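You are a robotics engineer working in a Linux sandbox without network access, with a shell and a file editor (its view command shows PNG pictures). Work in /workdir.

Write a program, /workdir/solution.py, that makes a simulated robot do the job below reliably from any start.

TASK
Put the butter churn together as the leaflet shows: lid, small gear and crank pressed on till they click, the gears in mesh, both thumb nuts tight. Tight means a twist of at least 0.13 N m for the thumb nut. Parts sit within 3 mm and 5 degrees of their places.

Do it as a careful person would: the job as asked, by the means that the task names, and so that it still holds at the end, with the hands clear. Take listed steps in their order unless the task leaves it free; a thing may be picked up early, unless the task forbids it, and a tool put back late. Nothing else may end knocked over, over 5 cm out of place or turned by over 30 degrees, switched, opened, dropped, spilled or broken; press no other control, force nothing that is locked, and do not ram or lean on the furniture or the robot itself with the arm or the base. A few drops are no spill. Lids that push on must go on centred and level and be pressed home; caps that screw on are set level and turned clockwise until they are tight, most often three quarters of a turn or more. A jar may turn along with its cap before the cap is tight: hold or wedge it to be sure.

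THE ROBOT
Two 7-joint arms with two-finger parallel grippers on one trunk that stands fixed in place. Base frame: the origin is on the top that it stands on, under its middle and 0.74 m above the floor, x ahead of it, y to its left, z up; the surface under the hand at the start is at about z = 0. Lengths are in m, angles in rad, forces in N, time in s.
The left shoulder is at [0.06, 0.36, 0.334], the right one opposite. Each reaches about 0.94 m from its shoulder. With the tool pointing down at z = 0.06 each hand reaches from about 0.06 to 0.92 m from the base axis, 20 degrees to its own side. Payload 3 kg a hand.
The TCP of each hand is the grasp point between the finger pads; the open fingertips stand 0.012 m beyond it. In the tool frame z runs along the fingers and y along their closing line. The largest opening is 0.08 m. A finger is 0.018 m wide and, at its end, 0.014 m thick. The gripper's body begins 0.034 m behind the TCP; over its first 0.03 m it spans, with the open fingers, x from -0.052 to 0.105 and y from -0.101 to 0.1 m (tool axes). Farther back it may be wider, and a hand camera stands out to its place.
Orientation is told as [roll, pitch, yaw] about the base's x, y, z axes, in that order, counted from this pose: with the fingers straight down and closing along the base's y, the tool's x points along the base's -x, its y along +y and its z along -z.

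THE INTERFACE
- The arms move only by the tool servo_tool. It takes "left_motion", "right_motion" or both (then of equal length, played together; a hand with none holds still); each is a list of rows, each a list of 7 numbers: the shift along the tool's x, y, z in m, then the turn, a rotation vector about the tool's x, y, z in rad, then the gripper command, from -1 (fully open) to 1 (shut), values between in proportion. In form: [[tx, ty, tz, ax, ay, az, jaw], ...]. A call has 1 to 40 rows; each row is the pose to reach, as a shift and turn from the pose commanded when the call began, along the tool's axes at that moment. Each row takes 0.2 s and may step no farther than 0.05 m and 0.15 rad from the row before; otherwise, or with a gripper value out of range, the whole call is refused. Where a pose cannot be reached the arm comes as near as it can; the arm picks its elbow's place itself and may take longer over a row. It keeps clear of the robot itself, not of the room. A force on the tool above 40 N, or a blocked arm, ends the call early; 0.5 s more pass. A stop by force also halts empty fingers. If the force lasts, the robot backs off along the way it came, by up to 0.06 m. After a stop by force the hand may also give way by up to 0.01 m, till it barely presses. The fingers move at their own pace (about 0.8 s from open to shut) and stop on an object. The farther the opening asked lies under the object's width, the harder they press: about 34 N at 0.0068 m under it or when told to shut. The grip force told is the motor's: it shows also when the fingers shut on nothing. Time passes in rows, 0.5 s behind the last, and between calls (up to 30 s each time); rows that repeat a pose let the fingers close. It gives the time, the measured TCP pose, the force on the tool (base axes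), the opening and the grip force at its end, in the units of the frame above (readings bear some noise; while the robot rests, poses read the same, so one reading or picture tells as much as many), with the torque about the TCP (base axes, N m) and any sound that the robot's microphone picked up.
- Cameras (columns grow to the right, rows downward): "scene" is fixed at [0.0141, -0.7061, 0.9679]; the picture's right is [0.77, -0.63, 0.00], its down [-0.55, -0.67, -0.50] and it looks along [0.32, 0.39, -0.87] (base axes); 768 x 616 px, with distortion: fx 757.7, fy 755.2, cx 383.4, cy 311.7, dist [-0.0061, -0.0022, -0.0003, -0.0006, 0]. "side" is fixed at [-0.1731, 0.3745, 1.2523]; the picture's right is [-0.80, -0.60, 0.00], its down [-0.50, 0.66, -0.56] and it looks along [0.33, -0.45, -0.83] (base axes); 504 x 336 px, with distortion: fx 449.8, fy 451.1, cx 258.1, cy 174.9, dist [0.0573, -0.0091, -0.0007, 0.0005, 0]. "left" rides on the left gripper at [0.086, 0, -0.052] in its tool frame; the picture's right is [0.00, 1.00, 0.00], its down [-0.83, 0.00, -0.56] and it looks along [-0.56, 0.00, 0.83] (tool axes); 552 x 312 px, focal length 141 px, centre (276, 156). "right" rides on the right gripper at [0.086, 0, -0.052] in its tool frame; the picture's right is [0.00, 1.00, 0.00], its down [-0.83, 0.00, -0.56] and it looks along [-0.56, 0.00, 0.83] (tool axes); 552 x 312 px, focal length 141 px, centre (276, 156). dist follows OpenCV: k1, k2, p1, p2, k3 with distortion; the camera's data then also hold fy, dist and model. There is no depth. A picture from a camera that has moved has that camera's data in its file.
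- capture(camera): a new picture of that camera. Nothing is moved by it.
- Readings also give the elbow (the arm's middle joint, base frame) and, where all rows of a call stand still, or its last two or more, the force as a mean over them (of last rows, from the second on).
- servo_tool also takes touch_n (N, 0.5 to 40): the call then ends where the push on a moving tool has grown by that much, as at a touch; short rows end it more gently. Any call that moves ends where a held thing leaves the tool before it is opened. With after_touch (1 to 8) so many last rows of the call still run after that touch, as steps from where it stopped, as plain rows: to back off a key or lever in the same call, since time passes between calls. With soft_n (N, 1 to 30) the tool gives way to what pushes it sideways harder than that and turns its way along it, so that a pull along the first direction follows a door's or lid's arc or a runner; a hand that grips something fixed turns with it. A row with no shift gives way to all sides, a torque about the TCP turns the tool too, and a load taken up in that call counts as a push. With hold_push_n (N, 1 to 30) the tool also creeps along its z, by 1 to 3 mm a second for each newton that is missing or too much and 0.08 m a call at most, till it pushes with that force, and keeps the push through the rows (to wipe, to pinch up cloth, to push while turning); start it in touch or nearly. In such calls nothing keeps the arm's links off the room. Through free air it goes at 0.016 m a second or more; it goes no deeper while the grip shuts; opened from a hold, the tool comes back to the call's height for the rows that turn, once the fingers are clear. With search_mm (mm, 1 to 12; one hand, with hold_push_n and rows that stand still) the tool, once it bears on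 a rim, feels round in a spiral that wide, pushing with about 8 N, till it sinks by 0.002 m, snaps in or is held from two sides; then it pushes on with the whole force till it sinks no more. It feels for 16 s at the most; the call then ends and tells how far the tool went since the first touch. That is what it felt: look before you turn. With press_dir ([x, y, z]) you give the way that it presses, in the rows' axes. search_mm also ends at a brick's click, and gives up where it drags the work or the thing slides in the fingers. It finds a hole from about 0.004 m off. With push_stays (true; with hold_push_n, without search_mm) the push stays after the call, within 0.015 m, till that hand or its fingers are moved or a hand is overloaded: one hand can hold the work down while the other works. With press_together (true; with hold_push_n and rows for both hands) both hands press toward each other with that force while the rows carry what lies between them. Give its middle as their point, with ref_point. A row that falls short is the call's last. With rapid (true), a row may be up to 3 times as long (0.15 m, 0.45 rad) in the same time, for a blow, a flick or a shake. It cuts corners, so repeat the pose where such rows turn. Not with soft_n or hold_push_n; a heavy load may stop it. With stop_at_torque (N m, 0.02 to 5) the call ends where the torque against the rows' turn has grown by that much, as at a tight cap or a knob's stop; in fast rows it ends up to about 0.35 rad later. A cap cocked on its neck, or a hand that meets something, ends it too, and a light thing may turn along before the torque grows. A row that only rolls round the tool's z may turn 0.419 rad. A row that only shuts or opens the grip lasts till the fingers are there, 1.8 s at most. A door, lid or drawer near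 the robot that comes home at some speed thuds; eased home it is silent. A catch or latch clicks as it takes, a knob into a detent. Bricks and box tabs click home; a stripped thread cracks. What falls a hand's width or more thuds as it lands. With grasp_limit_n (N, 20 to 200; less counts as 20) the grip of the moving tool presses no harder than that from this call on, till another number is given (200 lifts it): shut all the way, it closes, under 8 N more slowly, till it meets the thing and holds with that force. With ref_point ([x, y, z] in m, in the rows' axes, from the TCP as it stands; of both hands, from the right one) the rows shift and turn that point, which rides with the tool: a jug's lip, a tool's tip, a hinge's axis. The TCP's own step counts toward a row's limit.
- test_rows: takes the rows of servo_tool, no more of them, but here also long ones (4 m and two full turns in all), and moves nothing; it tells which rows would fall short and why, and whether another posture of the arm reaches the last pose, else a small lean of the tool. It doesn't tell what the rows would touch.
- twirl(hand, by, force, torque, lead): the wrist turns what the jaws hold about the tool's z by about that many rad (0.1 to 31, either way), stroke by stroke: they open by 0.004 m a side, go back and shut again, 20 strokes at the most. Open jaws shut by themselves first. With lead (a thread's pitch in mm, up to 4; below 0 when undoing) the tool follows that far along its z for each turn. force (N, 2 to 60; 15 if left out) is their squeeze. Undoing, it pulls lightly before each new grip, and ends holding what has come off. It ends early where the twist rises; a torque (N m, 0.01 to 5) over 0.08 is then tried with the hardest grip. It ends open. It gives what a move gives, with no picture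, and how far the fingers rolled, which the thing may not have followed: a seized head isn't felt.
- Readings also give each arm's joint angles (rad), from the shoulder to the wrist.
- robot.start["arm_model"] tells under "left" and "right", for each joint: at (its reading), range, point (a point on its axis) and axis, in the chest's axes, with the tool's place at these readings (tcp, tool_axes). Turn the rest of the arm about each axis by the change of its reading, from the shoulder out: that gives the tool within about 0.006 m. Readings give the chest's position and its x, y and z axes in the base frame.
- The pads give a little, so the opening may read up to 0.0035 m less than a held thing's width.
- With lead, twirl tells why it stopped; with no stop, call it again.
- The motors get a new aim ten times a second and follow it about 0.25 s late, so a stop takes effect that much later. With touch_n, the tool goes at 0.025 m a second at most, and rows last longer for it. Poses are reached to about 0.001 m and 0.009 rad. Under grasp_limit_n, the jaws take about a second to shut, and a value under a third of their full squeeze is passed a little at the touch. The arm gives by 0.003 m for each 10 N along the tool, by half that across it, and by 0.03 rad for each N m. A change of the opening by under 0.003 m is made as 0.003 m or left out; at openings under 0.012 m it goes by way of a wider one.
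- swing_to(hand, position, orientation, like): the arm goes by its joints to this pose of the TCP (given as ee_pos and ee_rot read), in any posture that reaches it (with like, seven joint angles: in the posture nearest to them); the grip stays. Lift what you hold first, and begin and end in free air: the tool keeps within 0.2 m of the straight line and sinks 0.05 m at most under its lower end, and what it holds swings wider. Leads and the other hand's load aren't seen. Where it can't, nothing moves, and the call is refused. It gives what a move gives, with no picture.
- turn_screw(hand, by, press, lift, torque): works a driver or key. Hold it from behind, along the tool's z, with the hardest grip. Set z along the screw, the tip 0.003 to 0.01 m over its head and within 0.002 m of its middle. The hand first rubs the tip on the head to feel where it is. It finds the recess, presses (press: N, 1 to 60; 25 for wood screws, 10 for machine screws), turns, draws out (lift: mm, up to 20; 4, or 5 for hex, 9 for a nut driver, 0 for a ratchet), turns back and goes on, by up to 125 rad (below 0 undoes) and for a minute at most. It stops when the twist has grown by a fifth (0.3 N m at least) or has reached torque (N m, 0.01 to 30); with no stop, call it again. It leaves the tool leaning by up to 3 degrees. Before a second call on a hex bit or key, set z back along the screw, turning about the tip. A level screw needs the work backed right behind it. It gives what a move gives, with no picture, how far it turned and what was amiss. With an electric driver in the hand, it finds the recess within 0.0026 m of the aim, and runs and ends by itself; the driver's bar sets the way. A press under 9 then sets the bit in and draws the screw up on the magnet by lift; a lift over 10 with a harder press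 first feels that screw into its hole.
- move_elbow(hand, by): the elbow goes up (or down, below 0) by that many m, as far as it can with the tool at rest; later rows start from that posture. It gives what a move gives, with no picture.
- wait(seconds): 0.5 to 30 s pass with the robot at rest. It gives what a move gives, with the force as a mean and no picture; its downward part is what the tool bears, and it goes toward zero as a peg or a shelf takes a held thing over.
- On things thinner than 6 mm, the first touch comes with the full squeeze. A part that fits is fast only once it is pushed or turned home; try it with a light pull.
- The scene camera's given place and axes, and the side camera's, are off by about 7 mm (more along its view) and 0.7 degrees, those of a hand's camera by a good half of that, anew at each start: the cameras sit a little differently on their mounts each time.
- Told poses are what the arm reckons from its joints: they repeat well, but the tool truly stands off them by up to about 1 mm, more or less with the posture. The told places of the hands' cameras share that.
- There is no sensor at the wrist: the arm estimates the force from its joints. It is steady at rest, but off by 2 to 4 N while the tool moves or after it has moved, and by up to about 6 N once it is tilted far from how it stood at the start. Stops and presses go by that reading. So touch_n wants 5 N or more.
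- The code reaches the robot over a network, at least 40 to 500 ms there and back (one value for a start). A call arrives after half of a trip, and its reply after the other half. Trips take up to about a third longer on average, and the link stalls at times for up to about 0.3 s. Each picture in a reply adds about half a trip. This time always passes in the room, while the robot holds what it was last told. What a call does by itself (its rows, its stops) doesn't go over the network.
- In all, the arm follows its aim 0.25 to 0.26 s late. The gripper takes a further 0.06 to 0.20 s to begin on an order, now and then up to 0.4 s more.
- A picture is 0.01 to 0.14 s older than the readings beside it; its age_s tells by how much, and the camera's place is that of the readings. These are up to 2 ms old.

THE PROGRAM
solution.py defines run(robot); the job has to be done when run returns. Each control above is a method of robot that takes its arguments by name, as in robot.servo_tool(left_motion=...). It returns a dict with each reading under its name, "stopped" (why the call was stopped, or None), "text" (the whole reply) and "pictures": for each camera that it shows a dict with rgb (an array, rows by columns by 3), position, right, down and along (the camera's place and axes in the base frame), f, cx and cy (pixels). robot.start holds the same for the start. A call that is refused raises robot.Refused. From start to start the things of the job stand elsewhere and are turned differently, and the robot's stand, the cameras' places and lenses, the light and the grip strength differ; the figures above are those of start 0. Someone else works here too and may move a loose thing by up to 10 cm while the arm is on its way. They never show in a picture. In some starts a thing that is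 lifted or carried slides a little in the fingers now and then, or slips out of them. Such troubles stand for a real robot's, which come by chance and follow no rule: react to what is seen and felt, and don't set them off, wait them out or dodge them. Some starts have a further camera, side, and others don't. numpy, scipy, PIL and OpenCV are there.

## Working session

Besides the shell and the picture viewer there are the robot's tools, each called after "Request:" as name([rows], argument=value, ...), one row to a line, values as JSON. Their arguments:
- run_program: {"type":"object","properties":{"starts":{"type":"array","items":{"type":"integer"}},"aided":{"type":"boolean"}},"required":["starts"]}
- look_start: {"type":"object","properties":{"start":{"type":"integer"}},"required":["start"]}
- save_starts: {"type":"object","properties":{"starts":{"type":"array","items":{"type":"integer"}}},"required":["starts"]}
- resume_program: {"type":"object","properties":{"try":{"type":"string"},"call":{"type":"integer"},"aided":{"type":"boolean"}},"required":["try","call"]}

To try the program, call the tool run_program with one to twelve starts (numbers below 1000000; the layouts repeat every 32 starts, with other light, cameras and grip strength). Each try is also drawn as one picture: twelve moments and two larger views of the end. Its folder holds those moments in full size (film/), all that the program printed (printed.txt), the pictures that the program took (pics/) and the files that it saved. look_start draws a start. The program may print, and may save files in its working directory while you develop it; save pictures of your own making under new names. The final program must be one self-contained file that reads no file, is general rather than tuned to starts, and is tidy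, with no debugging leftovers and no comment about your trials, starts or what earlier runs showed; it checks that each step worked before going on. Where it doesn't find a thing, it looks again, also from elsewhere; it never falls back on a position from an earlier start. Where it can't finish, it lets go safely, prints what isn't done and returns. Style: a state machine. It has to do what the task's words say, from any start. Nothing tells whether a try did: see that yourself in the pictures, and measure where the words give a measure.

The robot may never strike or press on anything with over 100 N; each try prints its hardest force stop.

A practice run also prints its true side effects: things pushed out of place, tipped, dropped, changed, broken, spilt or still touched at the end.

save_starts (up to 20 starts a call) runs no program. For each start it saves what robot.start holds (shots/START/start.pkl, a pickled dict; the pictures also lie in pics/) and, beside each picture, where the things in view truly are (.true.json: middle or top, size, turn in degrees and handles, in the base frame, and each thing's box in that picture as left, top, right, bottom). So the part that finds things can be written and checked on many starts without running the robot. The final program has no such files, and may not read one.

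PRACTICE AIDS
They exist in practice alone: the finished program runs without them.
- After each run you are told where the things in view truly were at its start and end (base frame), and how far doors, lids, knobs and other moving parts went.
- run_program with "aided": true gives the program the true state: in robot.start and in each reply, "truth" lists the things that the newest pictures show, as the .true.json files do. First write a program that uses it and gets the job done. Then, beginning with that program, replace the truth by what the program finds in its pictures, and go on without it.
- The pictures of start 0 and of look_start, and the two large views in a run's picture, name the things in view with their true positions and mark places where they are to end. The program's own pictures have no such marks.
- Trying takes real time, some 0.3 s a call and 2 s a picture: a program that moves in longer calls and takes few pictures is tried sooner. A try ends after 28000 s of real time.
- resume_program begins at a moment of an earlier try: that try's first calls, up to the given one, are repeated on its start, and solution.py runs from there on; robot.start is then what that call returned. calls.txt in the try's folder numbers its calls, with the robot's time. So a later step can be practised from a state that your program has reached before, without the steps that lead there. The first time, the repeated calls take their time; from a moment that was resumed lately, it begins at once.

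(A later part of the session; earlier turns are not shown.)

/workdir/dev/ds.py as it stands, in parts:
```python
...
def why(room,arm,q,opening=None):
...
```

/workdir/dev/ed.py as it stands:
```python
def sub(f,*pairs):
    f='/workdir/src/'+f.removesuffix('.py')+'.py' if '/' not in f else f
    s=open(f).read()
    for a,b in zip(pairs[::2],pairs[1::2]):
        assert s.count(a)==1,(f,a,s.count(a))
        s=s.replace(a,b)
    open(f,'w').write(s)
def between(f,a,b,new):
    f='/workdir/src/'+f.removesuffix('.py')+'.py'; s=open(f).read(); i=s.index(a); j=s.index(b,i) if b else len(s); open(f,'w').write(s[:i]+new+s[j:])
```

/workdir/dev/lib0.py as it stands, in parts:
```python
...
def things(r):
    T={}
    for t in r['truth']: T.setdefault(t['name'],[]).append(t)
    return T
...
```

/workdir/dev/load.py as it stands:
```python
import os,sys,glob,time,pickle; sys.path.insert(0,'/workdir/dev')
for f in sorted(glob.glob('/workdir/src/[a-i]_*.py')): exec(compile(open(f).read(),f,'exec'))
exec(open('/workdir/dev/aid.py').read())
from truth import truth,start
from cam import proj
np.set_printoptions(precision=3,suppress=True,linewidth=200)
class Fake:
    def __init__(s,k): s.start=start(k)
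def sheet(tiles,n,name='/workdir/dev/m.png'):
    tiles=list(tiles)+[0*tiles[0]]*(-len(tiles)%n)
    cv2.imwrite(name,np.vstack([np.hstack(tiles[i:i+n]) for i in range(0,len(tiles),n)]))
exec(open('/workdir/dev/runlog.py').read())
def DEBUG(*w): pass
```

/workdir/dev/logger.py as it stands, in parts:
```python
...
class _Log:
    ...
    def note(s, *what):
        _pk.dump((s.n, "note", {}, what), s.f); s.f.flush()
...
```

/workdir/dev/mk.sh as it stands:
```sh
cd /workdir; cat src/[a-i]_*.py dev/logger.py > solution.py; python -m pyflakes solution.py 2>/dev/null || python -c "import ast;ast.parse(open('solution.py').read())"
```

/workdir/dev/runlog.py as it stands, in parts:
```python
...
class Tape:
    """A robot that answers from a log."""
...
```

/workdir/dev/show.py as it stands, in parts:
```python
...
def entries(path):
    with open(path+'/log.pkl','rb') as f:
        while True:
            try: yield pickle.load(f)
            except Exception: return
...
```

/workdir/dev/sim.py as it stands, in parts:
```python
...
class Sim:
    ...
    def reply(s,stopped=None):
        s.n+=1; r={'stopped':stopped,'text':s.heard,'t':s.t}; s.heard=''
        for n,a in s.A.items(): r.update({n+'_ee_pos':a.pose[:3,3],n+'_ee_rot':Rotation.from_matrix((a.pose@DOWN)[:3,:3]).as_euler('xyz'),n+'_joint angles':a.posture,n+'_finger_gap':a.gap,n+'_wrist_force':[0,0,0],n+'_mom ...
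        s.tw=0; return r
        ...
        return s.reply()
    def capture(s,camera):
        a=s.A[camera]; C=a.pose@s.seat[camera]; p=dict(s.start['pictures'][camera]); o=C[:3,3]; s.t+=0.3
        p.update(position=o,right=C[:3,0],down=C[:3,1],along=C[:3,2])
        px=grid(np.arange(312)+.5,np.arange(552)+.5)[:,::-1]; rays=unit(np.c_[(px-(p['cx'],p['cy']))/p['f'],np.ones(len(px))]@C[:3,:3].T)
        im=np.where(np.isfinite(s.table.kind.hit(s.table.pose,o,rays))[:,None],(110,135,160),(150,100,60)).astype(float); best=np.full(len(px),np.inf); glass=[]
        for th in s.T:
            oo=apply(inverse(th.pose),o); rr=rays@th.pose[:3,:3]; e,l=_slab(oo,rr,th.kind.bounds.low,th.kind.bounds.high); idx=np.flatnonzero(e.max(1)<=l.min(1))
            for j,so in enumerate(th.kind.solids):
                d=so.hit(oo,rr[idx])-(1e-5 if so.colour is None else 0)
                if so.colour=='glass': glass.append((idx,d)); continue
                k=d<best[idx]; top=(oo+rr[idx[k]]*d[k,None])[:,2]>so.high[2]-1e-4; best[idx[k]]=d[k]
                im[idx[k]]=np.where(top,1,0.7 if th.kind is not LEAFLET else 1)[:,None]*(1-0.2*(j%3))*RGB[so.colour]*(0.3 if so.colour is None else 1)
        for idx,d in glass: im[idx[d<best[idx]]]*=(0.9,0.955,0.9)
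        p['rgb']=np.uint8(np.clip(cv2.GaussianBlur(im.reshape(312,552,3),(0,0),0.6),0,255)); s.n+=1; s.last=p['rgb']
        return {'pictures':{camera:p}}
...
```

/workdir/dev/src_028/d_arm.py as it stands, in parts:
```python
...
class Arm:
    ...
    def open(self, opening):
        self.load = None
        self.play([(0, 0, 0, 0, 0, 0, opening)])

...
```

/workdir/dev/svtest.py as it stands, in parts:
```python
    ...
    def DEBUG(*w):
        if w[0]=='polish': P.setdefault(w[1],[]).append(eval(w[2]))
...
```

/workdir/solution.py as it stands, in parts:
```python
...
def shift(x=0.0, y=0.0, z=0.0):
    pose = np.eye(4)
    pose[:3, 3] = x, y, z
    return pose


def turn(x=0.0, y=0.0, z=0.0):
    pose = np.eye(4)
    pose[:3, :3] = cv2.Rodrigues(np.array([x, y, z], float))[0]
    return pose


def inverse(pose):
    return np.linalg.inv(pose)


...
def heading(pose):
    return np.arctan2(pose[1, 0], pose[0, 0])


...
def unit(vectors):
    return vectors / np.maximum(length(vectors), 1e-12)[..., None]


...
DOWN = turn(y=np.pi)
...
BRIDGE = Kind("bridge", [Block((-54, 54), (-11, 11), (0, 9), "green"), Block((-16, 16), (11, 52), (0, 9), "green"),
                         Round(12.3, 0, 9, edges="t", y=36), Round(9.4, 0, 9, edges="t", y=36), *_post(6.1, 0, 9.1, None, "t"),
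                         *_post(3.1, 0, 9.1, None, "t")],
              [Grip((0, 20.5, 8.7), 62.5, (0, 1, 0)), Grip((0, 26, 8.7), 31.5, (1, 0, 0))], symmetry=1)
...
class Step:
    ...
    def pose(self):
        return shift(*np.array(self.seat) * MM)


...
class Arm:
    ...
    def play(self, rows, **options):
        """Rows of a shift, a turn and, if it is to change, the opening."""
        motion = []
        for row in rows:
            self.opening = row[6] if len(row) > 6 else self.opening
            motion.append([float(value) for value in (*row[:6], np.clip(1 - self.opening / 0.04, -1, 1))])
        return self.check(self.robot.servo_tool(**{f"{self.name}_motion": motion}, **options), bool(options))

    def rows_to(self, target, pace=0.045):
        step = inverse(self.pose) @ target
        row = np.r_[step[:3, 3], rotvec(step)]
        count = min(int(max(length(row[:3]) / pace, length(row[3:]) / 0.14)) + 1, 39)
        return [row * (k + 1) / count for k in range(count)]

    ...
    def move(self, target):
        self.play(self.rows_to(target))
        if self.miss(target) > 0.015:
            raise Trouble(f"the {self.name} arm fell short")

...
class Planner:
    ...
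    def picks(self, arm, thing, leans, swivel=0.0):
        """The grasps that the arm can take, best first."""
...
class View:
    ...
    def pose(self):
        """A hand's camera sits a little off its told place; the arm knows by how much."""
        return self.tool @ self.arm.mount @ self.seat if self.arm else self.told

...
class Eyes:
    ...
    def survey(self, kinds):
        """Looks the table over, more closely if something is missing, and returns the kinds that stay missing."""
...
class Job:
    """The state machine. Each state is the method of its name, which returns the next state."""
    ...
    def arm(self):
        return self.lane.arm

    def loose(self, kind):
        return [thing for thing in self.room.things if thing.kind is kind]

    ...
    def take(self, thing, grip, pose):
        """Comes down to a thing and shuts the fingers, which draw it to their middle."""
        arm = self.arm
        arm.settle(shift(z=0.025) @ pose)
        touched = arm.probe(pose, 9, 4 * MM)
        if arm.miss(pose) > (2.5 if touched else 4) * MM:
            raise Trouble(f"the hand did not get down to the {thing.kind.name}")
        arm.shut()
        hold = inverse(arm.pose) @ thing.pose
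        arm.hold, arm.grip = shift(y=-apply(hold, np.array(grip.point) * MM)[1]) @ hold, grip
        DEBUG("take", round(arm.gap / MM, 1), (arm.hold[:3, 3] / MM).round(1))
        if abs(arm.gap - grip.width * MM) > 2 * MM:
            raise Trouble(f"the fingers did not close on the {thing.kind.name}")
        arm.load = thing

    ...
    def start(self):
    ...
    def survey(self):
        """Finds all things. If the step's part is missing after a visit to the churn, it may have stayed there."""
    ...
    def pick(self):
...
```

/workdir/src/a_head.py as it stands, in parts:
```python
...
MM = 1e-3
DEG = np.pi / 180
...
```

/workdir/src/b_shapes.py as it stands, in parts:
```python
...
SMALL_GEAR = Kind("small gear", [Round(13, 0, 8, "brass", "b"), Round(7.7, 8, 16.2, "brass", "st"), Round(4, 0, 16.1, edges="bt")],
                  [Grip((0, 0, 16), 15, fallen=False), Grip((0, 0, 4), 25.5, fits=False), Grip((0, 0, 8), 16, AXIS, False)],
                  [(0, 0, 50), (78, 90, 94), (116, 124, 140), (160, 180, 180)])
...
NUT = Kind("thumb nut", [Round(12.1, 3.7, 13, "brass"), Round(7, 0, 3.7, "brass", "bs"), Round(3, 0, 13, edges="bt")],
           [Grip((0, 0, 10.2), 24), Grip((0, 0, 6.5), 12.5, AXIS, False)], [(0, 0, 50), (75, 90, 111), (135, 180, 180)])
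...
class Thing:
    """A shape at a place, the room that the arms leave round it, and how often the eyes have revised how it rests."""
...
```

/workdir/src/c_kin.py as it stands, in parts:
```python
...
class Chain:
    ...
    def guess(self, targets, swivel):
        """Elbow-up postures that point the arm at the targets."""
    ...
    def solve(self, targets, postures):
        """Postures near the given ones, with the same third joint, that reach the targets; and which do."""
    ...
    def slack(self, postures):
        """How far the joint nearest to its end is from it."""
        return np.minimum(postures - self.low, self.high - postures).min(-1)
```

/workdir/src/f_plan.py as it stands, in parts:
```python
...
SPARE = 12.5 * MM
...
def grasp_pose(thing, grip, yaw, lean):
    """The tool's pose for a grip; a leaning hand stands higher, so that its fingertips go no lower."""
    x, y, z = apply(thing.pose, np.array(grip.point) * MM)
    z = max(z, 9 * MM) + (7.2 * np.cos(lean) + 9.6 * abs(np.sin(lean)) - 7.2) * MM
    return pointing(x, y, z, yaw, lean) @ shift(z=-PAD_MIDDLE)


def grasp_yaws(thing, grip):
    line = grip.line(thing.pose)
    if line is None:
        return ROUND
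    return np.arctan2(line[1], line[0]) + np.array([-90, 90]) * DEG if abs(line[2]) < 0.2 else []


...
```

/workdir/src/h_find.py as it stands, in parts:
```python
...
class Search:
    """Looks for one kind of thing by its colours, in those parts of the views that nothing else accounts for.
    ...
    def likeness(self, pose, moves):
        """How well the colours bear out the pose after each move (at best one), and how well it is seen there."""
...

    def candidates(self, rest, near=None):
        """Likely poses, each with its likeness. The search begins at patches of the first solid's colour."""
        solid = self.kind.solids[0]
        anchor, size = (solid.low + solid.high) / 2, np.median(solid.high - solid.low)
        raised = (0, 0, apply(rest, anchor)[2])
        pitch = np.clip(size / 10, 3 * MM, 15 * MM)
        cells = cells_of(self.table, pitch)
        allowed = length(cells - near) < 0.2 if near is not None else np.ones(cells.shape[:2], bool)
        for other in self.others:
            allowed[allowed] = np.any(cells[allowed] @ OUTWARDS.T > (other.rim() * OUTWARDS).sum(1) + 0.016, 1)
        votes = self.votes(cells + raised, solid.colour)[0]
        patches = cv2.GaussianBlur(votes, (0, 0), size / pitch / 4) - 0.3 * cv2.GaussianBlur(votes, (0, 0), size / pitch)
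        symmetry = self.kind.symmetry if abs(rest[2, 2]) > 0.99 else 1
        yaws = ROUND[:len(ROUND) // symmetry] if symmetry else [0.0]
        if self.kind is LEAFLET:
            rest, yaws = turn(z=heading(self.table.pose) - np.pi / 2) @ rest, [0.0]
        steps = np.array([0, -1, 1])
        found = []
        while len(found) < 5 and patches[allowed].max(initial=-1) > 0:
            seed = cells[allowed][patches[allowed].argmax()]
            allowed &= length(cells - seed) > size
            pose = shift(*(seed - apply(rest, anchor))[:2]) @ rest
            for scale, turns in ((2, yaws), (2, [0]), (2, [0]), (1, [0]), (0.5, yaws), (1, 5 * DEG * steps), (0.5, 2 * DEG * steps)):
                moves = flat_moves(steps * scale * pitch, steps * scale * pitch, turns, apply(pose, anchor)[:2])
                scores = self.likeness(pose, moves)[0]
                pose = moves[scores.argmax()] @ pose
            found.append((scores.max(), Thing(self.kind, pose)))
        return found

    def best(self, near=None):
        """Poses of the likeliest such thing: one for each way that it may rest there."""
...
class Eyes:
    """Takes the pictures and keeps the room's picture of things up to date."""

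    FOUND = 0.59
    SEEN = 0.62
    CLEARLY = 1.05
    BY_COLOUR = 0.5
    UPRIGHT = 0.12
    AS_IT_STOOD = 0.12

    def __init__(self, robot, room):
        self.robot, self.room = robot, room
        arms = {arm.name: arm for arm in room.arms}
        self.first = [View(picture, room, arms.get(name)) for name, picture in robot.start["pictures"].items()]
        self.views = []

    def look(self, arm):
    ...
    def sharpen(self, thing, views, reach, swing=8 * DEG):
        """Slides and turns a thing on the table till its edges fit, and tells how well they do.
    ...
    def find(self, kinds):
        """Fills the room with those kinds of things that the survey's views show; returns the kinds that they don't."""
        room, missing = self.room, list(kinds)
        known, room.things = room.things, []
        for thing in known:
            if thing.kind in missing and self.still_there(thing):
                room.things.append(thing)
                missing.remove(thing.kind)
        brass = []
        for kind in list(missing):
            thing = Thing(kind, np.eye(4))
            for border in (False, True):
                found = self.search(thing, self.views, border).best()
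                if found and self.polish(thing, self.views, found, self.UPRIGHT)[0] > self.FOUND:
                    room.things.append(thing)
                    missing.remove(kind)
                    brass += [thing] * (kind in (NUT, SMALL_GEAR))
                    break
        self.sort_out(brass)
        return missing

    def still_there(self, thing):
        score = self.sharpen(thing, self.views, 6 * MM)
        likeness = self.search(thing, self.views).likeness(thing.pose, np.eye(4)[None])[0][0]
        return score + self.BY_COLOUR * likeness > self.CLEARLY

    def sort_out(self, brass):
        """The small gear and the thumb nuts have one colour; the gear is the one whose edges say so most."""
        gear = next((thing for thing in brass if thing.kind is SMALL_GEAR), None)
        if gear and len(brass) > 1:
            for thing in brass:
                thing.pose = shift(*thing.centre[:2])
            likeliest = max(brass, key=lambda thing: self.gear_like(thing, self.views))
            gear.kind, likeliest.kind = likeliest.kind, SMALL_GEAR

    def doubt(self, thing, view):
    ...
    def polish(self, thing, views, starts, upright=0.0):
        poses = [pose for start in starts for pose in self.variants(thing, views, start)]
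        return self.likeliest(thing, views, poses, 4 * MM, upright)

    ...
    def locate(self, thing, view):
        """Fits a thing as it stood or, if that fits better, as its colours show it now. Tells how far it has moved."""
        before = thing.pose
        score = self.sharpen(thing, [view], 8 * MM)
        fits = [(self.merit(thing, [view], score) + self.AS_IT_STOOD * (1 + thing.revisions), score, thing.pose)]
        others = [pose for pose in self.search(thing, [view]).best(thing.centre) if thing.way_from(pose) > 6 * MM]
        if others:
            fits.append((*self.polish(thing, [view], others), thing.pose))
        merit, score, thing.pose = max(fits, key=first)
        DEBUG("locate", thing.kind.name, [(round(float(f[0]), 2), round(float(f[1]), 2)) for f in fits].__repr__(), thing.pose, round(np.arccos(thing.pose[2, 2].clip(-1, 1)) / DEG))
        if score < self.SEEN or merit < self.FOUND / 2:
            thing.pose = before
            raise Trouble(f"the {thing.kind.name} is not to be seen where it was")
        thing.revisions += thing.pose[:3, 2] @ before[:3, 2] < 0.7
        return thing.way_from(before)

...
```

```bash
cd /workdir; export OMP_NUM_THREADS=1; cat > /tmp/e2.py <<'E'
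exec(open('/workdir/dev/ed.py').read())
between('h_find','        brass = []\n','    def sort_out(','''        brass = []
        for thing in filter(None, map(self.discover, list(missing))):
            room.things.append(thing)
            missing.remove(thing.kind)
            brass += [thing] * (thing.kind in (NUT, SMALL_GEAR))
        self.sort_out(brass)
        return missing

    def still_there(self, thing):
        score = self.sharpen(thing, self.views, 6 * MM)
        return score + self.search(thing, self.views).likeness_at(thing.pose) / 2 > self.CLEARLY

    def discover(self, kind):
        """A further thing of that kind that both colours and edges bear out, or None."""
        phantoms = []
        for border in (False, False, True, True):
            search = Search(kind, self.views, self.room.table, self.room.things + phantoms, border)
            poses = search.best()
            if poses:
                thing = Thing(kind, poses[0])
                _, score = self.polish(thing, self.views, poses, self.UPRIGHT)
                if score > self.SEEN and search.likeness_at(thing.pose) > self.ALIKE:
                    return thing
                phantoms.append(Thing(kind, poses[0]))
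        return None

''')
sub('h_find','''    FOUND = 0.59
    SEEN = 0.62
    CLEARLY = 1.05
    BY_COLOUR = 0.5
''','''    SEEN = 0.62
    CLEARLY = 1.05
    ALIKE = 0.25
    LEAST_MERIT = 0.25
''','merit < self.FOUND / 2','merit < self.LEAST_MERIT','''    def candidates(self, rest''','''    def likeness_at(self, pose):
        return self.likeness(pose, np.eye(4)[None])[0][0]

    def candidates(self, rest''')
E
python /tmp/e2.py; python - <<'E'
import sys,glob
sys.path.insert(0,'/workdir/dev')
from show import entries
out=[]
for p in sorted(glob.glob('/workdir/runs/02[89]_*')):
    for n,name,kw,r in entries(p):
        if name=='note' and r[1]=='locate': f=max(eval(r[3])); out.append((f[0],f[1],r[2],p[-12:],n))
for o in sorted(out)[:22]: print(o)
E
python dev/show.py runs/029_start117 "take,hold,locate,blocked,gone" 215 420 | cut -c1-900; python dev/show.py runs/029_start169 "take,hold,locate,blocked,gone" 270 400 | cut -c1-900
```

```text
(-0.13, 0.46, 'sleeve', '028_start117', 244)
(0.3, 1.13, 'sleeve', '028_start117', 211)
(0.36, 0.59, 'sleeve', '028_start117', 309)
(0.41, 0.96, 'crank', '028_start111', 531)
(0.45, 1.06, 'sleeve', '028_start117', 307)
(0.46, 0.65, 'sleeve', '028_start117', 238)
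(0.46, 1.14, 'sleeve', '028_start111', 156)
(0.48, 0.99, 'sleeve', '028_start117', 201)
(0.52, 1.2, 'sleeve', '028_start117', 360)
(0.53, 1.03, 'crank', '029_start117', 977)
(0.54, 1.25, 'sleeve', '029_start210', 224)
(0.54, 1.26, 'sleeve', '029_start117', 187)
(0.55, 1.1, 'crank', '029_start209', 672)
(0.57, 1.08, 'crank', '028_start111', 535)
(0.6, 1.3, 'sleeve', '028_start161', 205)
(0.61, 1.36, 'sleeve', '029_start169', 210)
(0.62, 0.99, 'sleeve', '028_start111', 158)
(0.62, 1.39, 'sleeve', '029_start169', 189)
(0.63, 0.97, 'sleeve', '028_start186', 156)
(0.63, 1.32, 'sleeve', '029_start210', 206)
(0.64, 1.25, 'crank', '028_start161', 828)
(0.64, 1.28, 'crank', '028_start174', 684)
 hold 1.61 1.62 [-0.3 -0.3  0. ] [-0.2 -0.4 -0. ] [ 0. -1.  0.]; locate churn [(1.38, 1.26), (1.22, 1.26)] [ 248.  -203.5    0. ] 0; hold 1.54 1.56 [-0.6  0.2  0. ] [ 0.3  0.2 -0.6] [ 0. -1.  0.]; locate churn [(1.32, 1.2), (1.13, 1.16)] [ 248.  -203.3    0. ] 0; <SEAT c218 t408> <CHECK c219 t414>
 <PLAN6 c223 t418> <PICK c223 t418> locate bridge [(1.58, 1.46)] [ 381.4 -287.4    0. ] 0; locate bridge [(1.59, 1.47)] [ 381.5 -287.6    0. ] 0; take 62.4 [ -1.5 -20.5  15.5];
 <RECOVER c234 t435>
 <RECOVER c235 t436>
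 <SURVEY c237 t439>
 <PLAN6 c283 t521> <PICK c283 t521> locate bridge [(1.55, 1.43)] [ 382.6 -289.1    0. ] 0; locate bridge [(1.55, 1.43)] [ 382.9 -289.1    0. ] 0; take 31.2 [21.6  0.  21.5]; <STAGE c295 t550> hold 1.56 1.73 [-0.3  0.8  0. ] [-0.5  0.8  0.7] [ 0. -0. -0.]; hold 1.65 1.71 [ 0.8 -0.7  0. ] [ 0.4 -0.7  0.6] [0. 0. 0.];
 <PLAN6 c303 t566> <PICK c303 t566> locate bridge [(1.74, 1.62), (1.62, 1.62)] [150.6 -42.8   0. ] 0; locate bridge [(1.78, 1.66)] [150.5 -42.9   0. ] 0; take 62.4 [ -0.2 -20.5  14. ]; <AIM c313 t582> hold 1.66 1.68 [0.3 0.  0. ] [ 0.1 -0.1  0.3] [ 0. -0. -0.]; locate churn [(1.48, 1.36), (1.36, 1.33)] [ 248.6 -203.7    0. ] 0; hold 1.56 1.64 [ 0.2 -0.1  0. ] [-0.5 -0.2  0.6] [ 0. -0. -0.]; locate churn [(1.37, 1.25)] [ 248.4 -203.9    0. ] 0; <SEAT c319 t592> <CHECK c320 t597>
 <PLAN7 c324 t601> <PICK c324 t601> locate thumb nut [(1.42, 1.54), (1.28, 1.31)] [ 524.9 -319.     0. ] 0; locate thumb nut [(2.64, 1.55), (2.15, 1.15)] [ 525.3 -318.9    0. ] 0; take 23.9 [ 0.1  0.  15.1]; <STAGE c336 t626> hold 1.4 1.44 [-0.3 -1.2  0. ] [-2.1 -1.1  1. ] [ 0. -3.  0.];
 <RECOVER c338 t628>
 <SURVEY c340 t630>
 <PLAN7 c384 t708> <PICK c384 t708> locate thumb nut [(1.55, 1.89), (1.4, 1.57)] [ 293.7 -326.5    0. ] 0; locate thumb nut [(2.67, 1.6), (2.15, 1.15)] [ 293.9 -327.1    0. ] 0; take 23.9 [-4.7 -0.  16.7]; <STAGE c395 t747> hold 1.42 1.45 [ 0.1 -0.1  0. ] [-0.6 -0.1  0.6] [ 0. -2.  0.]; hold 1.6 1.63 [-0.2 -0.8  0. ] [-1.1 -0.8  0.7] [ 0. -1.  0.];
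 <PLAN7 c405 t765> <PICK c405 t765> locate thumb nut [(1.88, 2.02), (1.72, 1.67)] [165.3 -54.7   0. ] 0; locate thumb nut [(3.16, 1.82), (2.58, 1.32)] [164.8 -55.1   0. ] 0; take 24.2 [-0.  -0.  14.8]; <AIM c416 t781> hold 1.59 1.66 [ 0.7 -0.1  0. ] [-1.2 -0.1  1.3] [ 0. -1.  0.]; locate churn [(1.51, 1.39), (1.35, 1.38)] [ 248.4 -204.     0. ] 0;

 <PLAN6 c310 t550> <PICK c310 t550> locate bridge [(1.4, 1.28)] [491.8 -16.    0. ] 0; locate bridge [(1.4, 1.28)] [492.5 -16.6   0. ] 0; take 31.4 [25.9 -0.2 14. ]; <AIM c321 t576> hold 0.8 1.41 [-0.1  0.3  0. ] [-1.6 -0.3  1.2] [ 0. -7. -0.]; locate churn [(1.37, 1.25), (1.26, 1.26)] [ 424.  -183.3    0. ] 0; hold 1.26 1.44 [0.3 0.2 0. ] [ 0.3  0.2 -0.4] [ 0. -3. -0.]; locate churn [(1.28, 1.16), (1.18, 1.18)] [ 423.1 -184.2    0. ] 0; hold 1.32 1.43 [0.6 0.  0. ] [-0.1  0.   0.8] [ 0. -0. -0.]; locate churn [(1.33, 1.21), (1.21, 1.21)] [ 424.3 -183.9    0. ] 0; <SEAT c329 t591> <CHECK c330 t596>
 <PLAN7 c334 t599> <PICK c334 t599> locate thumb nut [(1.8, 1.96), (1.58, 1.61)] [ 524.5 -607.7    0. ] 0; locate thumb nut [(2.82, 1.73), (2.28, 1.27)] [ 525.  -608.5    0. ] 0; take 23.8 [-0.4  0.  15. ]; <AIM c349 t628> hold 1.54 1.66 [ 2.9 -0.5  0. ] [-0.5 -0.5  2.6] [ 0. -1.  0.]; locate churn [(1.31, 1.19), (1.22, 1.22)] [ 425.3 -183.     0. ] 0; hold 1.46 1.6 [0.6 0.1 0. ] [-3.   0.2  2.7] [ 0. -2.  0.]; locate churn [(1.35, 1.23), (1.24, 1.23)] [ 425.5 -183.7    0. ] 0; <SEAT c355 t638> hold 1.52 1.64 [-0.3  0.   0. ] [-3.8 -0.1  2.4] [ 0. -1.  0.]; <TIGHTEN c359 t646>
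```

```bash
cd /workdir; export OMP_NUM_THREADS=1; cat dev/aid.py | head -30; cat > dev/rests.py <<'E'
import sys,glob,collections,numpy as np
sys.path.insert(0,'/workdir/dev')
from show import entries
res=collections.defaultdict(list)
for p in sorted(sum([glob.glob(f'/workdir/runs/{k}_*') for k in sys.argv[1].split(',')],[])):
    st=None; lost=None; seen={}; old={}; cur={}; pos=None
    for n,name,kw,r in entries(p):
        if name=='note':
            if r[1]=='state':
                if r[2]=='RECOVER' and st in('PICK','AIM','STAGE') and gap<0.06 and held: lost=r[3]; seen={}; old=dict(cur); at=(st,pos)
                if st=='SURVEY' and lost is not None:
                    nm=['paddle','lid','small gear','large gear','sleeve','sleeve','bridge','nut','nut','crank'][lost]
                    c=[t for k,t in seen.items() if nm in k[0] and not any(k2[0]==k[0] and np.abs(np.subtract(k2[1],k[1])).max()<0.002 for k2 in first) and (t['centre'][2]<0.14 or nm not in('sleeve','nut'))]
                    if c: t=c[0]; res[nm].append(f"t{t.get('tilt',0):.0f}z{t['centre'][2]*1e3:.0f}d{np.linalg.norm(np.subtract(t['centre'],at[1])[:2])*100:.0f}")
                    else: res[nm].append('?'+p[-11:])
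                    lost=None
                st=r[2]
                if st=='PLAN': held=False
            if r[1]=='take': held=True; first=dict(cur)
        else:
            for t in r.get('truth') or []:
                k=(t['name'],tuple(np.round(t['centre'],3))); cur[k]=t
                if st=='SURVEY': seen[k]=t
            if 'left_motion' in kw or 'right_motion' in kw or 'hand' in kw:
                s='left' if 'left_motion' in kw or kw.get('hand')=='left' else 'right'; gap=r[s+'_finger_gap']; pos=r[s+'_ee_pos']
for k,v in res.items(): print(k,len(v),' '.join(v))
E
timeout 560 python dev/rests.py 018,019,020,021,022,023,024,025,026,027,028,029
```

```text
NAMES={'small gear':SMALL_GEAR,'thumb nut':NUT,'black sleeve':SLEEVE,'large gear':LARGE_GEAR,'gear bridge':BRIDGE,'butter churn crank':CRANK,'butter churn lid':LID,'maple paddle':PADDLE,'butter churn jar':JAR,'butter churn leaflet':LEAFLET}
BOX={JAR:(0,0,62.5),PADDLE:(0,0,74),LID:(0,0,34),SMALL_GEAR:(0,0,8),LARGE_GEAR:(0,0,28.5),SLEEVE:(0,0,16),BRIDGE:(0,20.5,4.5),NUT:(0,0,6.5),CRANK:(29.5,0,19.5)}
def true_thing(t):
    k=NAMES[t['name']]; c=t['centre']; R=turn(z=t['yaw']*DEG)
    if k is LEAFLET: return Thing(k,shift(c[0],c[1])@R@shift(y=-0.0965)@turn(x=-36*DEG),0.006)
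    p=shift(*c)@R@turn(x=t['tilt']*DEG if t['tilt']>20 else 0)@shift(*-np.array(BOX[k])*MM)
    if t['tilt']<=20 and p[2,3]<0.002: p[2,3]=0
    return Thing(k,p)
lid 5 t0z34d0 t0z34d1 t0z34d2 ?26_start140 ?29_start202
paddle 13 t0z74d1 ?023_start71 t0z74d14 ?27_start132 ?27_start144 t0z74d0 ?27_start148 ?27_start148 t0z74d13 t0z74d13 ?27_start159 t0z74d33 t0z74d1
bridge 3 t0z5d1 ?29_start117 t0z5d16
nut 24 ?022_start60 t90z13d23 ?024_start90 ?26_start117 ?27_start132 ?27_start132 ?27_start132 ?27_start144 ?27_start144 ?27_start144 ?27_start148 ?27_start148 ?27_start155 ?27_start155 ?27_start156 ?27_start156 ?27_start159 ?27_start159 ?29_start117 t0z7d1 t180z7d4 t180z7d7 t180z7d5 t0z7d0
small gear 18 ?023_start75 ?023_start75 ?023_start75 ?023_start75 ?023_start75 ?023_start75 ?023_start75 t0z8d2 ?26_start109 t90z13d39 t0z8d4 t127z11d4 ?27_start155 ?27_start156 t91z13d11 ?27_start159 ?27_start159 t124z11d4
crank 5 t0z20d3 t0z20d1 t109z12d9 t82z12d10 t87z11d6
sleeve 3 t90z8d11 ?27_start148 t90z8d10
large gear 3 t0z29d5 t0z29d2 t0z29d3
```

```bash
cd /workdir; export OMP_NUM_THREADS=1; python - <<'E'
exec(open('/workdir/dev/ed.py').read())
sub('i_job','''            arm = self.arm
            if arm.load and arm.gap < 3 * MM:''','''            arm = self.arm
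            arm.note(self.robot.wait(seconds=1.0))
            if arm.load and arm.gap < 3 * MM:''')
sub('/workdir/dev/sim.py','    def capture(s,camera):','    def wait(s,seconds): return s.reply()\n    def capture(s,camera):')
E
cat > dev/ex15.py <<'E'
def _run(robot):
    job=Job(robot); job.start(); job.survey(); job.done=6; room=job.room
    thing=job.loose(BRIDGE)[0]; arm=room.arms[1]
    job.choice=job.planner.picks(arm,thing,[0.0])[0]; job.pick()
    robot.capture(camera=arm.name)
    arm.move(shift(z=0.2)@arm.pose)
    arm.move(shift(0.42,-0.25,0.48)@turn(z=heading(arm.pose@DOWN))@DOWN)
    cam=np.array(robot.start['pictures']['scene']['position']); d=unit((cam-arm.pose[:3,3])*(1,1,0)); axis=np.cross((0,0,-1),d)
    for k in range(3):
        p=shift(*arm.pose[:3,3]); arm.play(arm.rows_to(p@turn(*axis*0.62)@inverse(p)@arm.pose)); robot.capture(camera='scene'); print(arm.pose[:3,2].round(2),arm.pose[:3,3].round(3))
E
cat src/[a-i]_*.py dev/logger.py dev/ex15.py > solution.py
```

```text
(no output)
```

Request:
run_program(starts=[194], aided=true)

```text
start 194: the program ran to its end; ended at 46 s after 26 calls; force stops 0; side effects: none; picture: runs/030_start194/film.png
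truly, at the start (base frame, m): butter churn jar middle [0.407, -0.254, 0.063], turned -91.0 degrees; maple paddle middle [0.473, -0.063, 0.074], turned -100.0 degrees; large gear middle [0.49, 0.085, 0.029], turned -143.0 degrees; gear bridge middle [0.231, -0.346, 0.005], turned -51.0 degrees; black sleeve middle [0.269, -0.031, 0.016], turned -109.0 degrees; black sleeve middle [0.271, 0.017, 0.016], turned -50.0 degrees; butter churn lid middle [0.218, -0.168, 0.034], turned 79.0 degrees; small gear middle [0.345, -0.106, 0.008], turned 160.0 degrees; thumb nut middle [0.333, -0.528, 0.007], turned -143.0 degrees; thumb nut middle [0.606, -0.459, 0.007], turned 58.0 degrees; butter churn crank middle [0.409, -0.423, 0.012], turned -116.0 degrees; butter churn leaflet middle [0.677, -0.182, 0.133], turned -90.0 degrees
truly, at the end (base frame, m): butter churn jar middle [0.407, -0.254, 0.063], turned -91.0 degrees; maple paddle middle [0.473, -0.063, 0.074], turned -100.0 degrees; large gear middle [0.49, 0.085, 0.029], turned -143.0 degrees; gear bridge middle [0.231, -0.346, 0.005], turned -51.0 degrees; black sleeve middle [0.269, -0.031, 0.016], turned -109.0 degrees; black sleeve middle [0.271, 0.017, 0.016], turned -50.0 degrees; butter churn lid middle [0.218, -0.168, 0.034], turned 79.0 degrees; small gear middle [0.345, -0.106, 0.008], turned 160.0 degrees; thumb nut middle [0.333, -0.528, 0.007], turned -143.0 degrees; thumb nut middle [0.606, -0.459, 0.007], turned 58.0 degrees; butter churn crank middle [0.409, -0.423, 0.012], turned -116.0 degrees
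CRASH [('run', 2105), ('_run', 2111)] IndexError: list index out of range
[calls 26 sim 45 real 101 cpu 33]
```

```bash
cd /workdir; cat src/[a-i]_*.py dev/logger.py dev/ex15.py > solution.py
```

```text
(no output)
```

Request:
run_program(starts=[10], aided=true)

```text
start 10: the program ran to its end; ended at 40 s after 27 calls; force stops 0; side effects: none; picture: runs/031_start10/film.png
truly, at the start (base frame, m): butter churn jar middle [0.288, -0.206, 0.063], turned -132.0 degrees; maple paddle middle [0.454, -0.134, 0.074], turned -2.0 degrees; large gear middle [0.565, 0.18, 0.029], turned -24.0 degrees; gear bridge middle [0.349, -0.366, 0.005], turned -94.0 degrees; black sleeve middle [0.341, 0.025, 0.016], turned -54.0 degrees; black sleeve middle [0.456, 0.026, 0.016], turned 6.0 degrees; butter churn lid middle [0.501, -0.375, 0.034], turned -95.0 degrees; small gear middle [0.315, -0.067, 0.008], turned -142.0 degrees; thumb nut middle [0.557, -0.516, 0.007], turned -9.0 degrees; thumb nut middle [0.305, -0.552, 0.007], turned -57.0 degrees; butter churn crank middle [0.258, -0.468, 0.012], turned 104.0 degrees; butter churn leaflet middle [0.692, -0.154, 0.133], turned -89.0 degrees
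truly, at the end (base frame, m): butter churn jar middle [0.288, -0.206, 0.063], turned -132.0 degrees; maple paddle middle [0.454, -0.134, 0.074], turned -2.0 degrees; large gear middle [0.565, 0.18, 0.029], turned -24.0 degrees; gear bridge middle [0.349, -0.366, 0.005], turned -94.0 degrees; black sleeve middle [0.341, 0.025, 0.016], turned -54.0 degrees; black sleeve middle [0.456, 0.026, 0.016], turned 6.0 degrees; butter churn lid middle [0.501, -0.375, 0.034], turned -95.0 degrees; small gear middle [0.315, -0.067, 0.008], turned -142.0 degrees; thumb nut middle [0.557, -0.516, 0.007], turned -9.0 degrees; thumb nut middle [0.305, -0.552, 0.007], turned -57.0 degrees; butter churn crank middle [0.258, -0.468, 0.012], turned 104.0 degrees
CRASH [('run', 2105), ('_run', 2111)] IndexError: list index out of range
[calls 27 sim 40 real 73 cpu 31]
```

```bash
cd /workdir; export OMP_NUM_THREADS=1; sed -n 2111p solution.py; python dev/show.py runs/031_start10 "polish,survey" | cut -c1-900
```

```text
    job.choice=job.planner.picks(arm,thing,[0.0])[0]; job.pick()
 polish leaflet [(36, 1.08)]; polish paddle [(0, 3.11), (112, -0.53), (90, -0.56)]; polish lid [(0, 1.52), (0, 1.35), (0, 1.34), (0, 1.32)]; polish churn [(0, 1.05)]; polish large gear [(0, 3.88), (112, -0.18)]; polish bridge [(0, 1.24)]; polish crank [(81, 3.09)]; polish sleeve [(0, 2.5), (90, -1.28), (90, -1.41), (90, -1.47)]; polish sleeve [(0, 1.97), (90, -0.82), (90, -0.86), (90, -1.03)]; polish thumb nut [(180, 6.71), (0, 6.63), (90, 4.1), (90, 4.02)]; polish thumb nut [(180, 5.46), (0, 5.06), (90, 3.45), (90, 3.44)]; polish small gear [(0, 2.47), (180, 1.83), (124, 1.64), (124, 1.58)]; survey [] ;
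```

```bash
cd /workdir; export OMP_NUM_THREADS=1; cat > /tmp/a.py <<'E'
exec(open('/workdir/dev/ds.py').read())
job=Job(Tape('runs/031_start10')); job.start(); job.survey(); room=job.room
t=job.loose(BRIDGE)[0]; print(t.pose, t.upright)
for arm in room.arms:
    print(arm.name,len(job.planner.picks(arm,t,[0.0])))
    for g in t.kind.grips:
        for yaw in grasp_yaws(t,g):
            p=grasp_pose(t,g,yaw,0.0)[None]; q,ok=arm.chain.solve(p,arm.chain.guess(p,0.0)); print(g.width,round(yaw/DEG),ok,arm.chain.slack(q),why(room,arm,q,g.width*MM+SPARE))
E
timeout 500 python /tmp/a.py
```

```text
[[-0.1  1.   0.   0.3]
 [-1.  -0.1  0.  -0.4]
 [ 0.   0.   1.   0. ]
 [ 0.   0.   0.   1. ]] True
left 0
62.5 -94 [ True] [0.5] [(-0.0, 'bridge', 30), (1.8, 'floor', 23), (14.2, 'churn', 83)]
62.5 86 [ True] [0.1] [(-0.0, 'bridge', 23), (1.8, 'floor', 30), (23.3, 'other', 18)]
31.5 -184 [ True] [0.5] [(-1.0, 'bridge', 22), (1.8, 'floor', 22), (22.7, 'churn', 74)]
31.5 -4 [ True] [0.5] [(-1.0, 'bridge', 23), (1.8, 'floor', 31), (22.7, 'churn', 80)]
right 0
62.5 -94 [ True] [0.1] [(-0.0, 'bridge', 30), (1.8, 'floor', 22), (14.3, 'churn', 83)]
62.5 86 [ True] [0.1] [(-0.0, 'bridge', 23), (1.8, 'floor', 31), (28.2, 'lid', 27)]
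31.5 -184 [ True] [0.1] [(-1.0, 'bridge', 30), (1.8, 'floor', 30), (22.7, 'churn', 74)]
31.5 -4 [ True] [0.1] [(-1.0, 'bridge', 23), (1.8, 'floor', 23), (22.7, 'churn', 80)]
```

```bash
cd /workdir; sed -i 's/job.choice=job.planner.picks(arm,thing,\[0.0\])\[0\]; job.pick()/job.choice=job.planner.choose(STEPS[6],[thing]); arm=job.choice.lane.arm; job.pick()/; s/shift(0.42,-0.25,0.48)/shift(0.45,-0.2,0.45)/' dev/ex15.py; cat src/[a-i]_*.py dev/logger.py dev/ex15.py > solution.py
```

```text
(no output)
```

Request:
run_program(starts=[10], aided=true)

```text
start 10: the program ran to its end; ended at 95 s after 50 calls; force stops 0; side effects: butter bridge is still touched; picture: runs/032_start10/film.png
truly, at the start (base frame, m): butter churn jar middle [0.288, -0.206, 0.063], turned -132.0 degrees; maple paddle middle [0.454, -0.134, 0.074], turned -2.0 degrees; large gear middle [0.565, 0.18, 0.029], turned -24.0 degrees; gear bridge middle [0.349, -0.366, 0.005], turned -94.0 degrees; black sleeve middle [0.341, 0.025, 0.016], turned -54.0 degrees; black sleeve middle [0.456, 0.026, 0.016], turned 6.0 degrees; butter churn lid middle [0.501, -0.375, 0.034], turned -95.0 degrees; small gear middle [0.315, -0.067, 0.008], turned -142.0 degrees; thumb nut middle [0.557, -0.516, 0.007], turned -9.0 degrees; thumb nut middle [0.305, -0.552, 0.007], turned -57.0 degrees; butter churn crank middle [0.258, -0.468, 0.012], turned 104.0 degrees; butter churn leaflet middle [0.692, -0.154, 0.133], turned -89.0 degrees
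truly, at the end (base frame, m): butter churn jar middle [0.288, -0.206, 0.063], turned -132.0 degrees; maple paddle middle [0.454, -0.134, 0.074], turned -2.0 degrees; large gear middle [0.565, 0.18, 0.029], turned -24.0 degrees; gear bridge middle [0.442, -0.205, 0.456], turned -1.0 degrees; black sleeve middle [0.341, 0.025, 0.016], turned -54.0 degrees; black sleeve middle [0.456, 0.026, 0.016], turned 6.0 degrees; butter churn lid middle [0.501, -0.375, 0.034], turned -95.0 degrees; small gear middle [0.315, -0.067, 0.008], turned -142.0 degrees; thumb nut middle [0.557, -0.516, 0.007], turned -9.0 degrees; thumb nut middle [0.305, -0.552, 0.007], turned -57.0 degrees; butter churn crank middle [0.258, -0.468, 0.012], turned 104.0 degrees; butter churn leaflet middle [0.692, -0.154, 0.133], turned -89.0 degrees
[-0.29 -0.5  -0.81] [ 0.451 -0.201  0.451]
[-0.48 -0.82 -0.32] [ 0.451 -0.202  0.45 ]
[-0.48 -0.83  0.29] [ 0.451 -0.201  0.45 ]
[calls 50 sim 95 real 183 cpu 30]
```

```bash
cd /workdir; bash dev/mk.sh; python - <<'E'
import sys,cv2,numpy as np
sys.path.insert(0,'/workdir/dev')
from show import entries
L=[list(r['pictures'].values())[0] for n,name,kw,r in entries('runs/032_start10') if name=='capture'][-4:]; tiles=[]
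for k,p in enumerate(L):
    im=cv2.imdecode(p['rgb'],1)[...,::-1]
    if k==0: t=cv2.resize(im[40:280,156:396],(640,640),interpolation=cv2.INTER_CUBIC)
    else:
        d=np.array([0.445,-0.205,0.455])-p['position']; u,v=(int(p['cx']+p['f']*(d@p['right'])/(d@p['along'])),int(p['cy']+p['f']*(d@p['down'])/(d@p['along']))); im=cv2.copyMakeBorder(im,200,200,200,200,0); t=cv2.resize(im[v+120:v+280,u+120:u+280],(640,640),interpolation=cv2.INTER_CUBIC)
    tiles.append(t)
cv2.imwrite('dev/m.png',np.hstack([tiles[0],tiles[3]]))
E
```

```text
(no output)
```

View /workdir/dev/m.png

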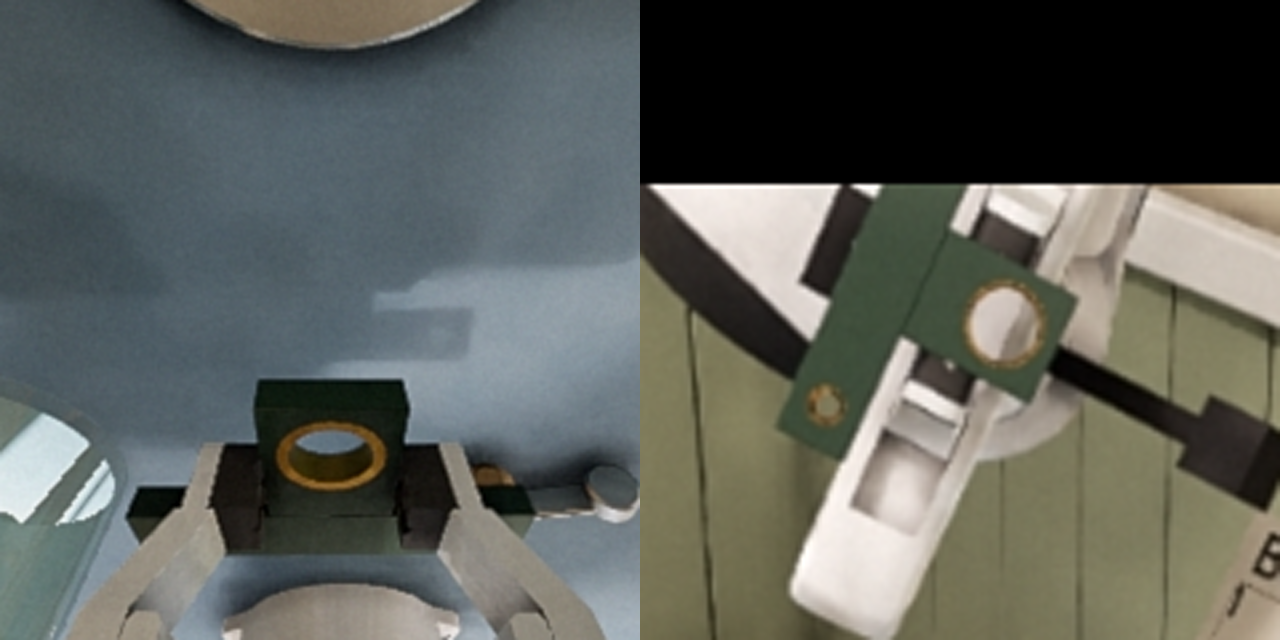

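```bash
cd /workdir; cat > dev/final.sh <<'E'
cd /workdir; cat src/[a-i]_*.py | grep -v DEBUG > ${1:-solution.py}; python -c "import ast;ast.parse(open('${1:-solution.py}').read())"
E
bash dev/final.sh /tmp/final.py; wc /tmp/final.py; awk 'length>120{print FNR": "$0}' /tmp/final.py; python - <<'E'
import ast,re,collections
s=open('/tmp/final.py').read(); t=ast.parse(s); w=collections.Counter(re.findall(r'\w+',s))
names=[n.name for n in ast.walk(t) if isinstance(n,(ast.FunctionDef,ast.ClassDef))]+[n.id for n in ast.walk(t) if isinstance(n,ast.Name) and isinstance(n.ctx,ast.Store)]+[n.attr for n in ast.walk(t) if isinstance(n,ast.Attribute) and isinstance(n.ctx,ast.Store)]+[a.arg for n in ast.walk(t) if isinstance(n,ast.arguments) for a in n.args]
print(sorted({n for n in names if w[n]==1}))
E
```

```text
  2061  12154 100843 /tmp/final.py
302:             points = points[solid.distance(points) < -min(size[0] / 5, 2 * MM)][:int(min(np.sqrt(size[1] * size[2]), 0.15) / MM / 2)]
321:                    Round(11.9, 20, 24.9, "brass", "st"), Round(4.4, 20, 25, edges="t"), Round(7.9, 13, 24.6, "brass", y=36),
324: SMALL_GEAR = Kind("small gear", [Round(13, 0, 8, "brass", "b"), Round(7.7, 8, 16.2, "brass", "st"), Round(4, 0, 16.1, edges="bt")],
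325:                   [Grip((0, 0, 16), 15, fallen=False), Grip((0, 0, 4), 25.5, fits=False), Grip((0, 0, 8), 16, AXIS, False)],
333:                          Round(12.3, 0, 9, edges="t", y=36), Round(9.4, 0, 9, edges="t", y=36), *_post(6.1, 0, 9.1, None, "t"),
445: MAST = Shape(Round(52, 0, 35), Block((-35, 35), (-35, 35), (0, 82)), Block((-120, 72), (-28, 28), (90, 112)), Balls(POLE))
475:                 (4, beads(wrist - 0.45 * forearm + 0.05 * inwards[2], wrist - 0.14 * forearm + 0.085 * inwards[2], 0.047, 3)),
700:         return [(normal, normal @ middle + gap) for normal, gap in ((ahead, depth + 0.02), (left, width + 0.15), (-left, width + 0.15))]
704:         return centres[:, 2] - radii - self.FLOOR_MARGIN * (np.arange(len(radii)) >= FINGER_SPHERES) + self.leeway * (radii > 0.015)
780:         """The postures of a clear way to the goal. Trees of ways grow from both ends, first along the way the arm came."""
801:         """Chooses a high posture for the arm that keeps away from the middle, and from the other arm at a busy place."""
807:         postures = postures[self.table.kind.distance(self.table.pose, arm.chain.tool(postures)[:, :3, 3] * (1, 1, 0)) < 0.4]
809:         crowding = sum(np.exp(-length(centres - (x, 0.0, 0.5)) / 0.15).sum(1) for x in (0.0, 0.35)) + 0.1 * np.abs(postures[:, 0])
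936:         depths = [each.kind.hit(each.pose, thing.centre, unit(rays)) for each in (self.room.churn, self.room.fixtures[0])]
953:             options = [option for thing, arm in product(things, self.room.arms) for option in self.prospects(arm, thing, swivel)]
989:             lanes = self.room.lanes(arm, poses, grip.width * MM + SPARE, need, TRAVEL_HEIGHT + grip.point[2] * MM, swivel)
1005:         near = [thing for thing in room.things if thing.kind.grips and length((thing.centre - room.churn.centre)[:2]) < 0.16]
1009:         """Small shifts of the churn, which the arm holds by its lid, away from a thing; those for which there is room."""
1060:         """The tool's poses for letting a held part go over the origin, each after a cost and before the part's pose at rest."""
1073:         """Whether the arm could take a part from there to its place or, if it is not upright, turn it nearer to that."""
1179:         mixed = cv2.transform(self.rgb.astype(np.float32), np.array([[0.3, 0.45, 0.25], [0.8, 0, -0.8], [-0.6, 1.2, -0.6]]))
1221:     """The move about the pivot, of at most the spans (shifts, then turns), that puts the edges where the pictures have them.
1231:     rates = np.hstack([((edges.pixels(0.01 * basis) - edges.pixels(0 * basis)) * edges.normals).sum(2) for edges in sights])
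1244:     best = best_of(grid(*[np.arange(-(1.3 * reach // step), 1.3 * reach // step + 1) for reach in reaches]) * step / reaches @ axes.T)
1260:     lines = np.vstack([row for solid in thing.kind.solids for row in solid.outline(apply(inverse(thing.pose), eye), step)])
1269:     """How much a picture's edges speak for a pose: each of the thing's edges that shows adds, each that doesn't takes away."""
1275:     """How well a thing's silhouette fills the gap in the table's colour. Steel may mirror the table, so it doesn't count."""
1310:     _, labels, stats, _ = cv2.connectedComponentsWithStats(cv2.morphologyEx(np.uint8(votes > 0.2), cv2.MORPH_OPEN, np.ones((5, 5))))
1314:     middle, sides, angle = cv2.minAreaRect(np.float32(np.vstack([cells[labels == 1 + stats[1:, 4].argmax(), :2], *feet])))
1321:     return np.array([shift(*np.add(about, (x, y))) @ turn(z=yaw) @ shift(*np.negative(about)) for x, y, yaw in product(xs, ys, yaws)])
1359:         inside = np.concatenate([votes(apply(pose, points), colour) for colour, points in self.kind.samples.items()], 2).mean(2)
1379:         patches = cv2.GaussianBlur(votes, (0, 0), size / pitch / 4) - 0.3 * cv2.GaussianBlur(votes, (0, 0), size / pitch)
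1390:             for scale, turns in ((2, yaws), (2, [0]), (2, [0]), (1, [0]), (0.5, yaws), (1, 5 * DEG * steps), (0.5, 2 * DEG * steps)):
1400:         top, place = max(((score, thing.centre) for pairs in found for score, thing in pairs), key=first, default=(0, 0))
1402:                   if score > max(top - 0.25, 0.3) and length(thing.centre - place) < self.kind.size / 2] for pairs in found]
1429:         wanted = (length(cells[0] - arm.chain.foot[:3, 3]) < 0.85) & (cells[0, :, 1] * np.sign(arm.chain.foot[1, 3]) > -0.1)
1432:             return view.sample(free, view.project(points)) * np.clip(0.2 / ((points - view.pose[:3, 3]) ** 2).sum(-1) - 0.3, 0, 1)
1439:         gains = 1 - np.exp(-worth(model, np.array([apply(model.tool @ inverse(pose), cells[0]) for pose in arm.chain.tool(postures)]),
1442:             seen = sum(worth(view, cells, view.free * (1 - view.covered(room.things + room.fixtures)))[0] for view in self.views)
1459:             sights.append(Edges(view, lines, view.tool if pivot is None else pivot, min(0.3 / length(thing.pose[:3, 3] - view.pose[:3, 3]), 1) ** 2))
1527:         """If a small gear that could not be taken looks like a thumb nut from close by, the likeliest nut is the gear."""
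1549:         """Fits a thing from each pose and keeps the best fit, with a bonus if upright. Tells its merit and sharpness."""
1609:         """Looks whether the target and the things round it are still in their places, and follows those that are not."""
1616:                 likeness, seen = self.search(thing, [view]).likeness(thing.pose, flat_moves(*[(0, -4 * MM, 4 * MM)] * 2, [0]))
1635:         move, score = align(self.sights(part, [view], part.pose), [MM, MM, 0.02, 0, 0, 8 * DEG * bool(part.kind.symmetry)])
['aim', 'finish', 'make_room', 'press', 'recover', 'regrip', 'stage', 'tighten', 'turn_over']
```

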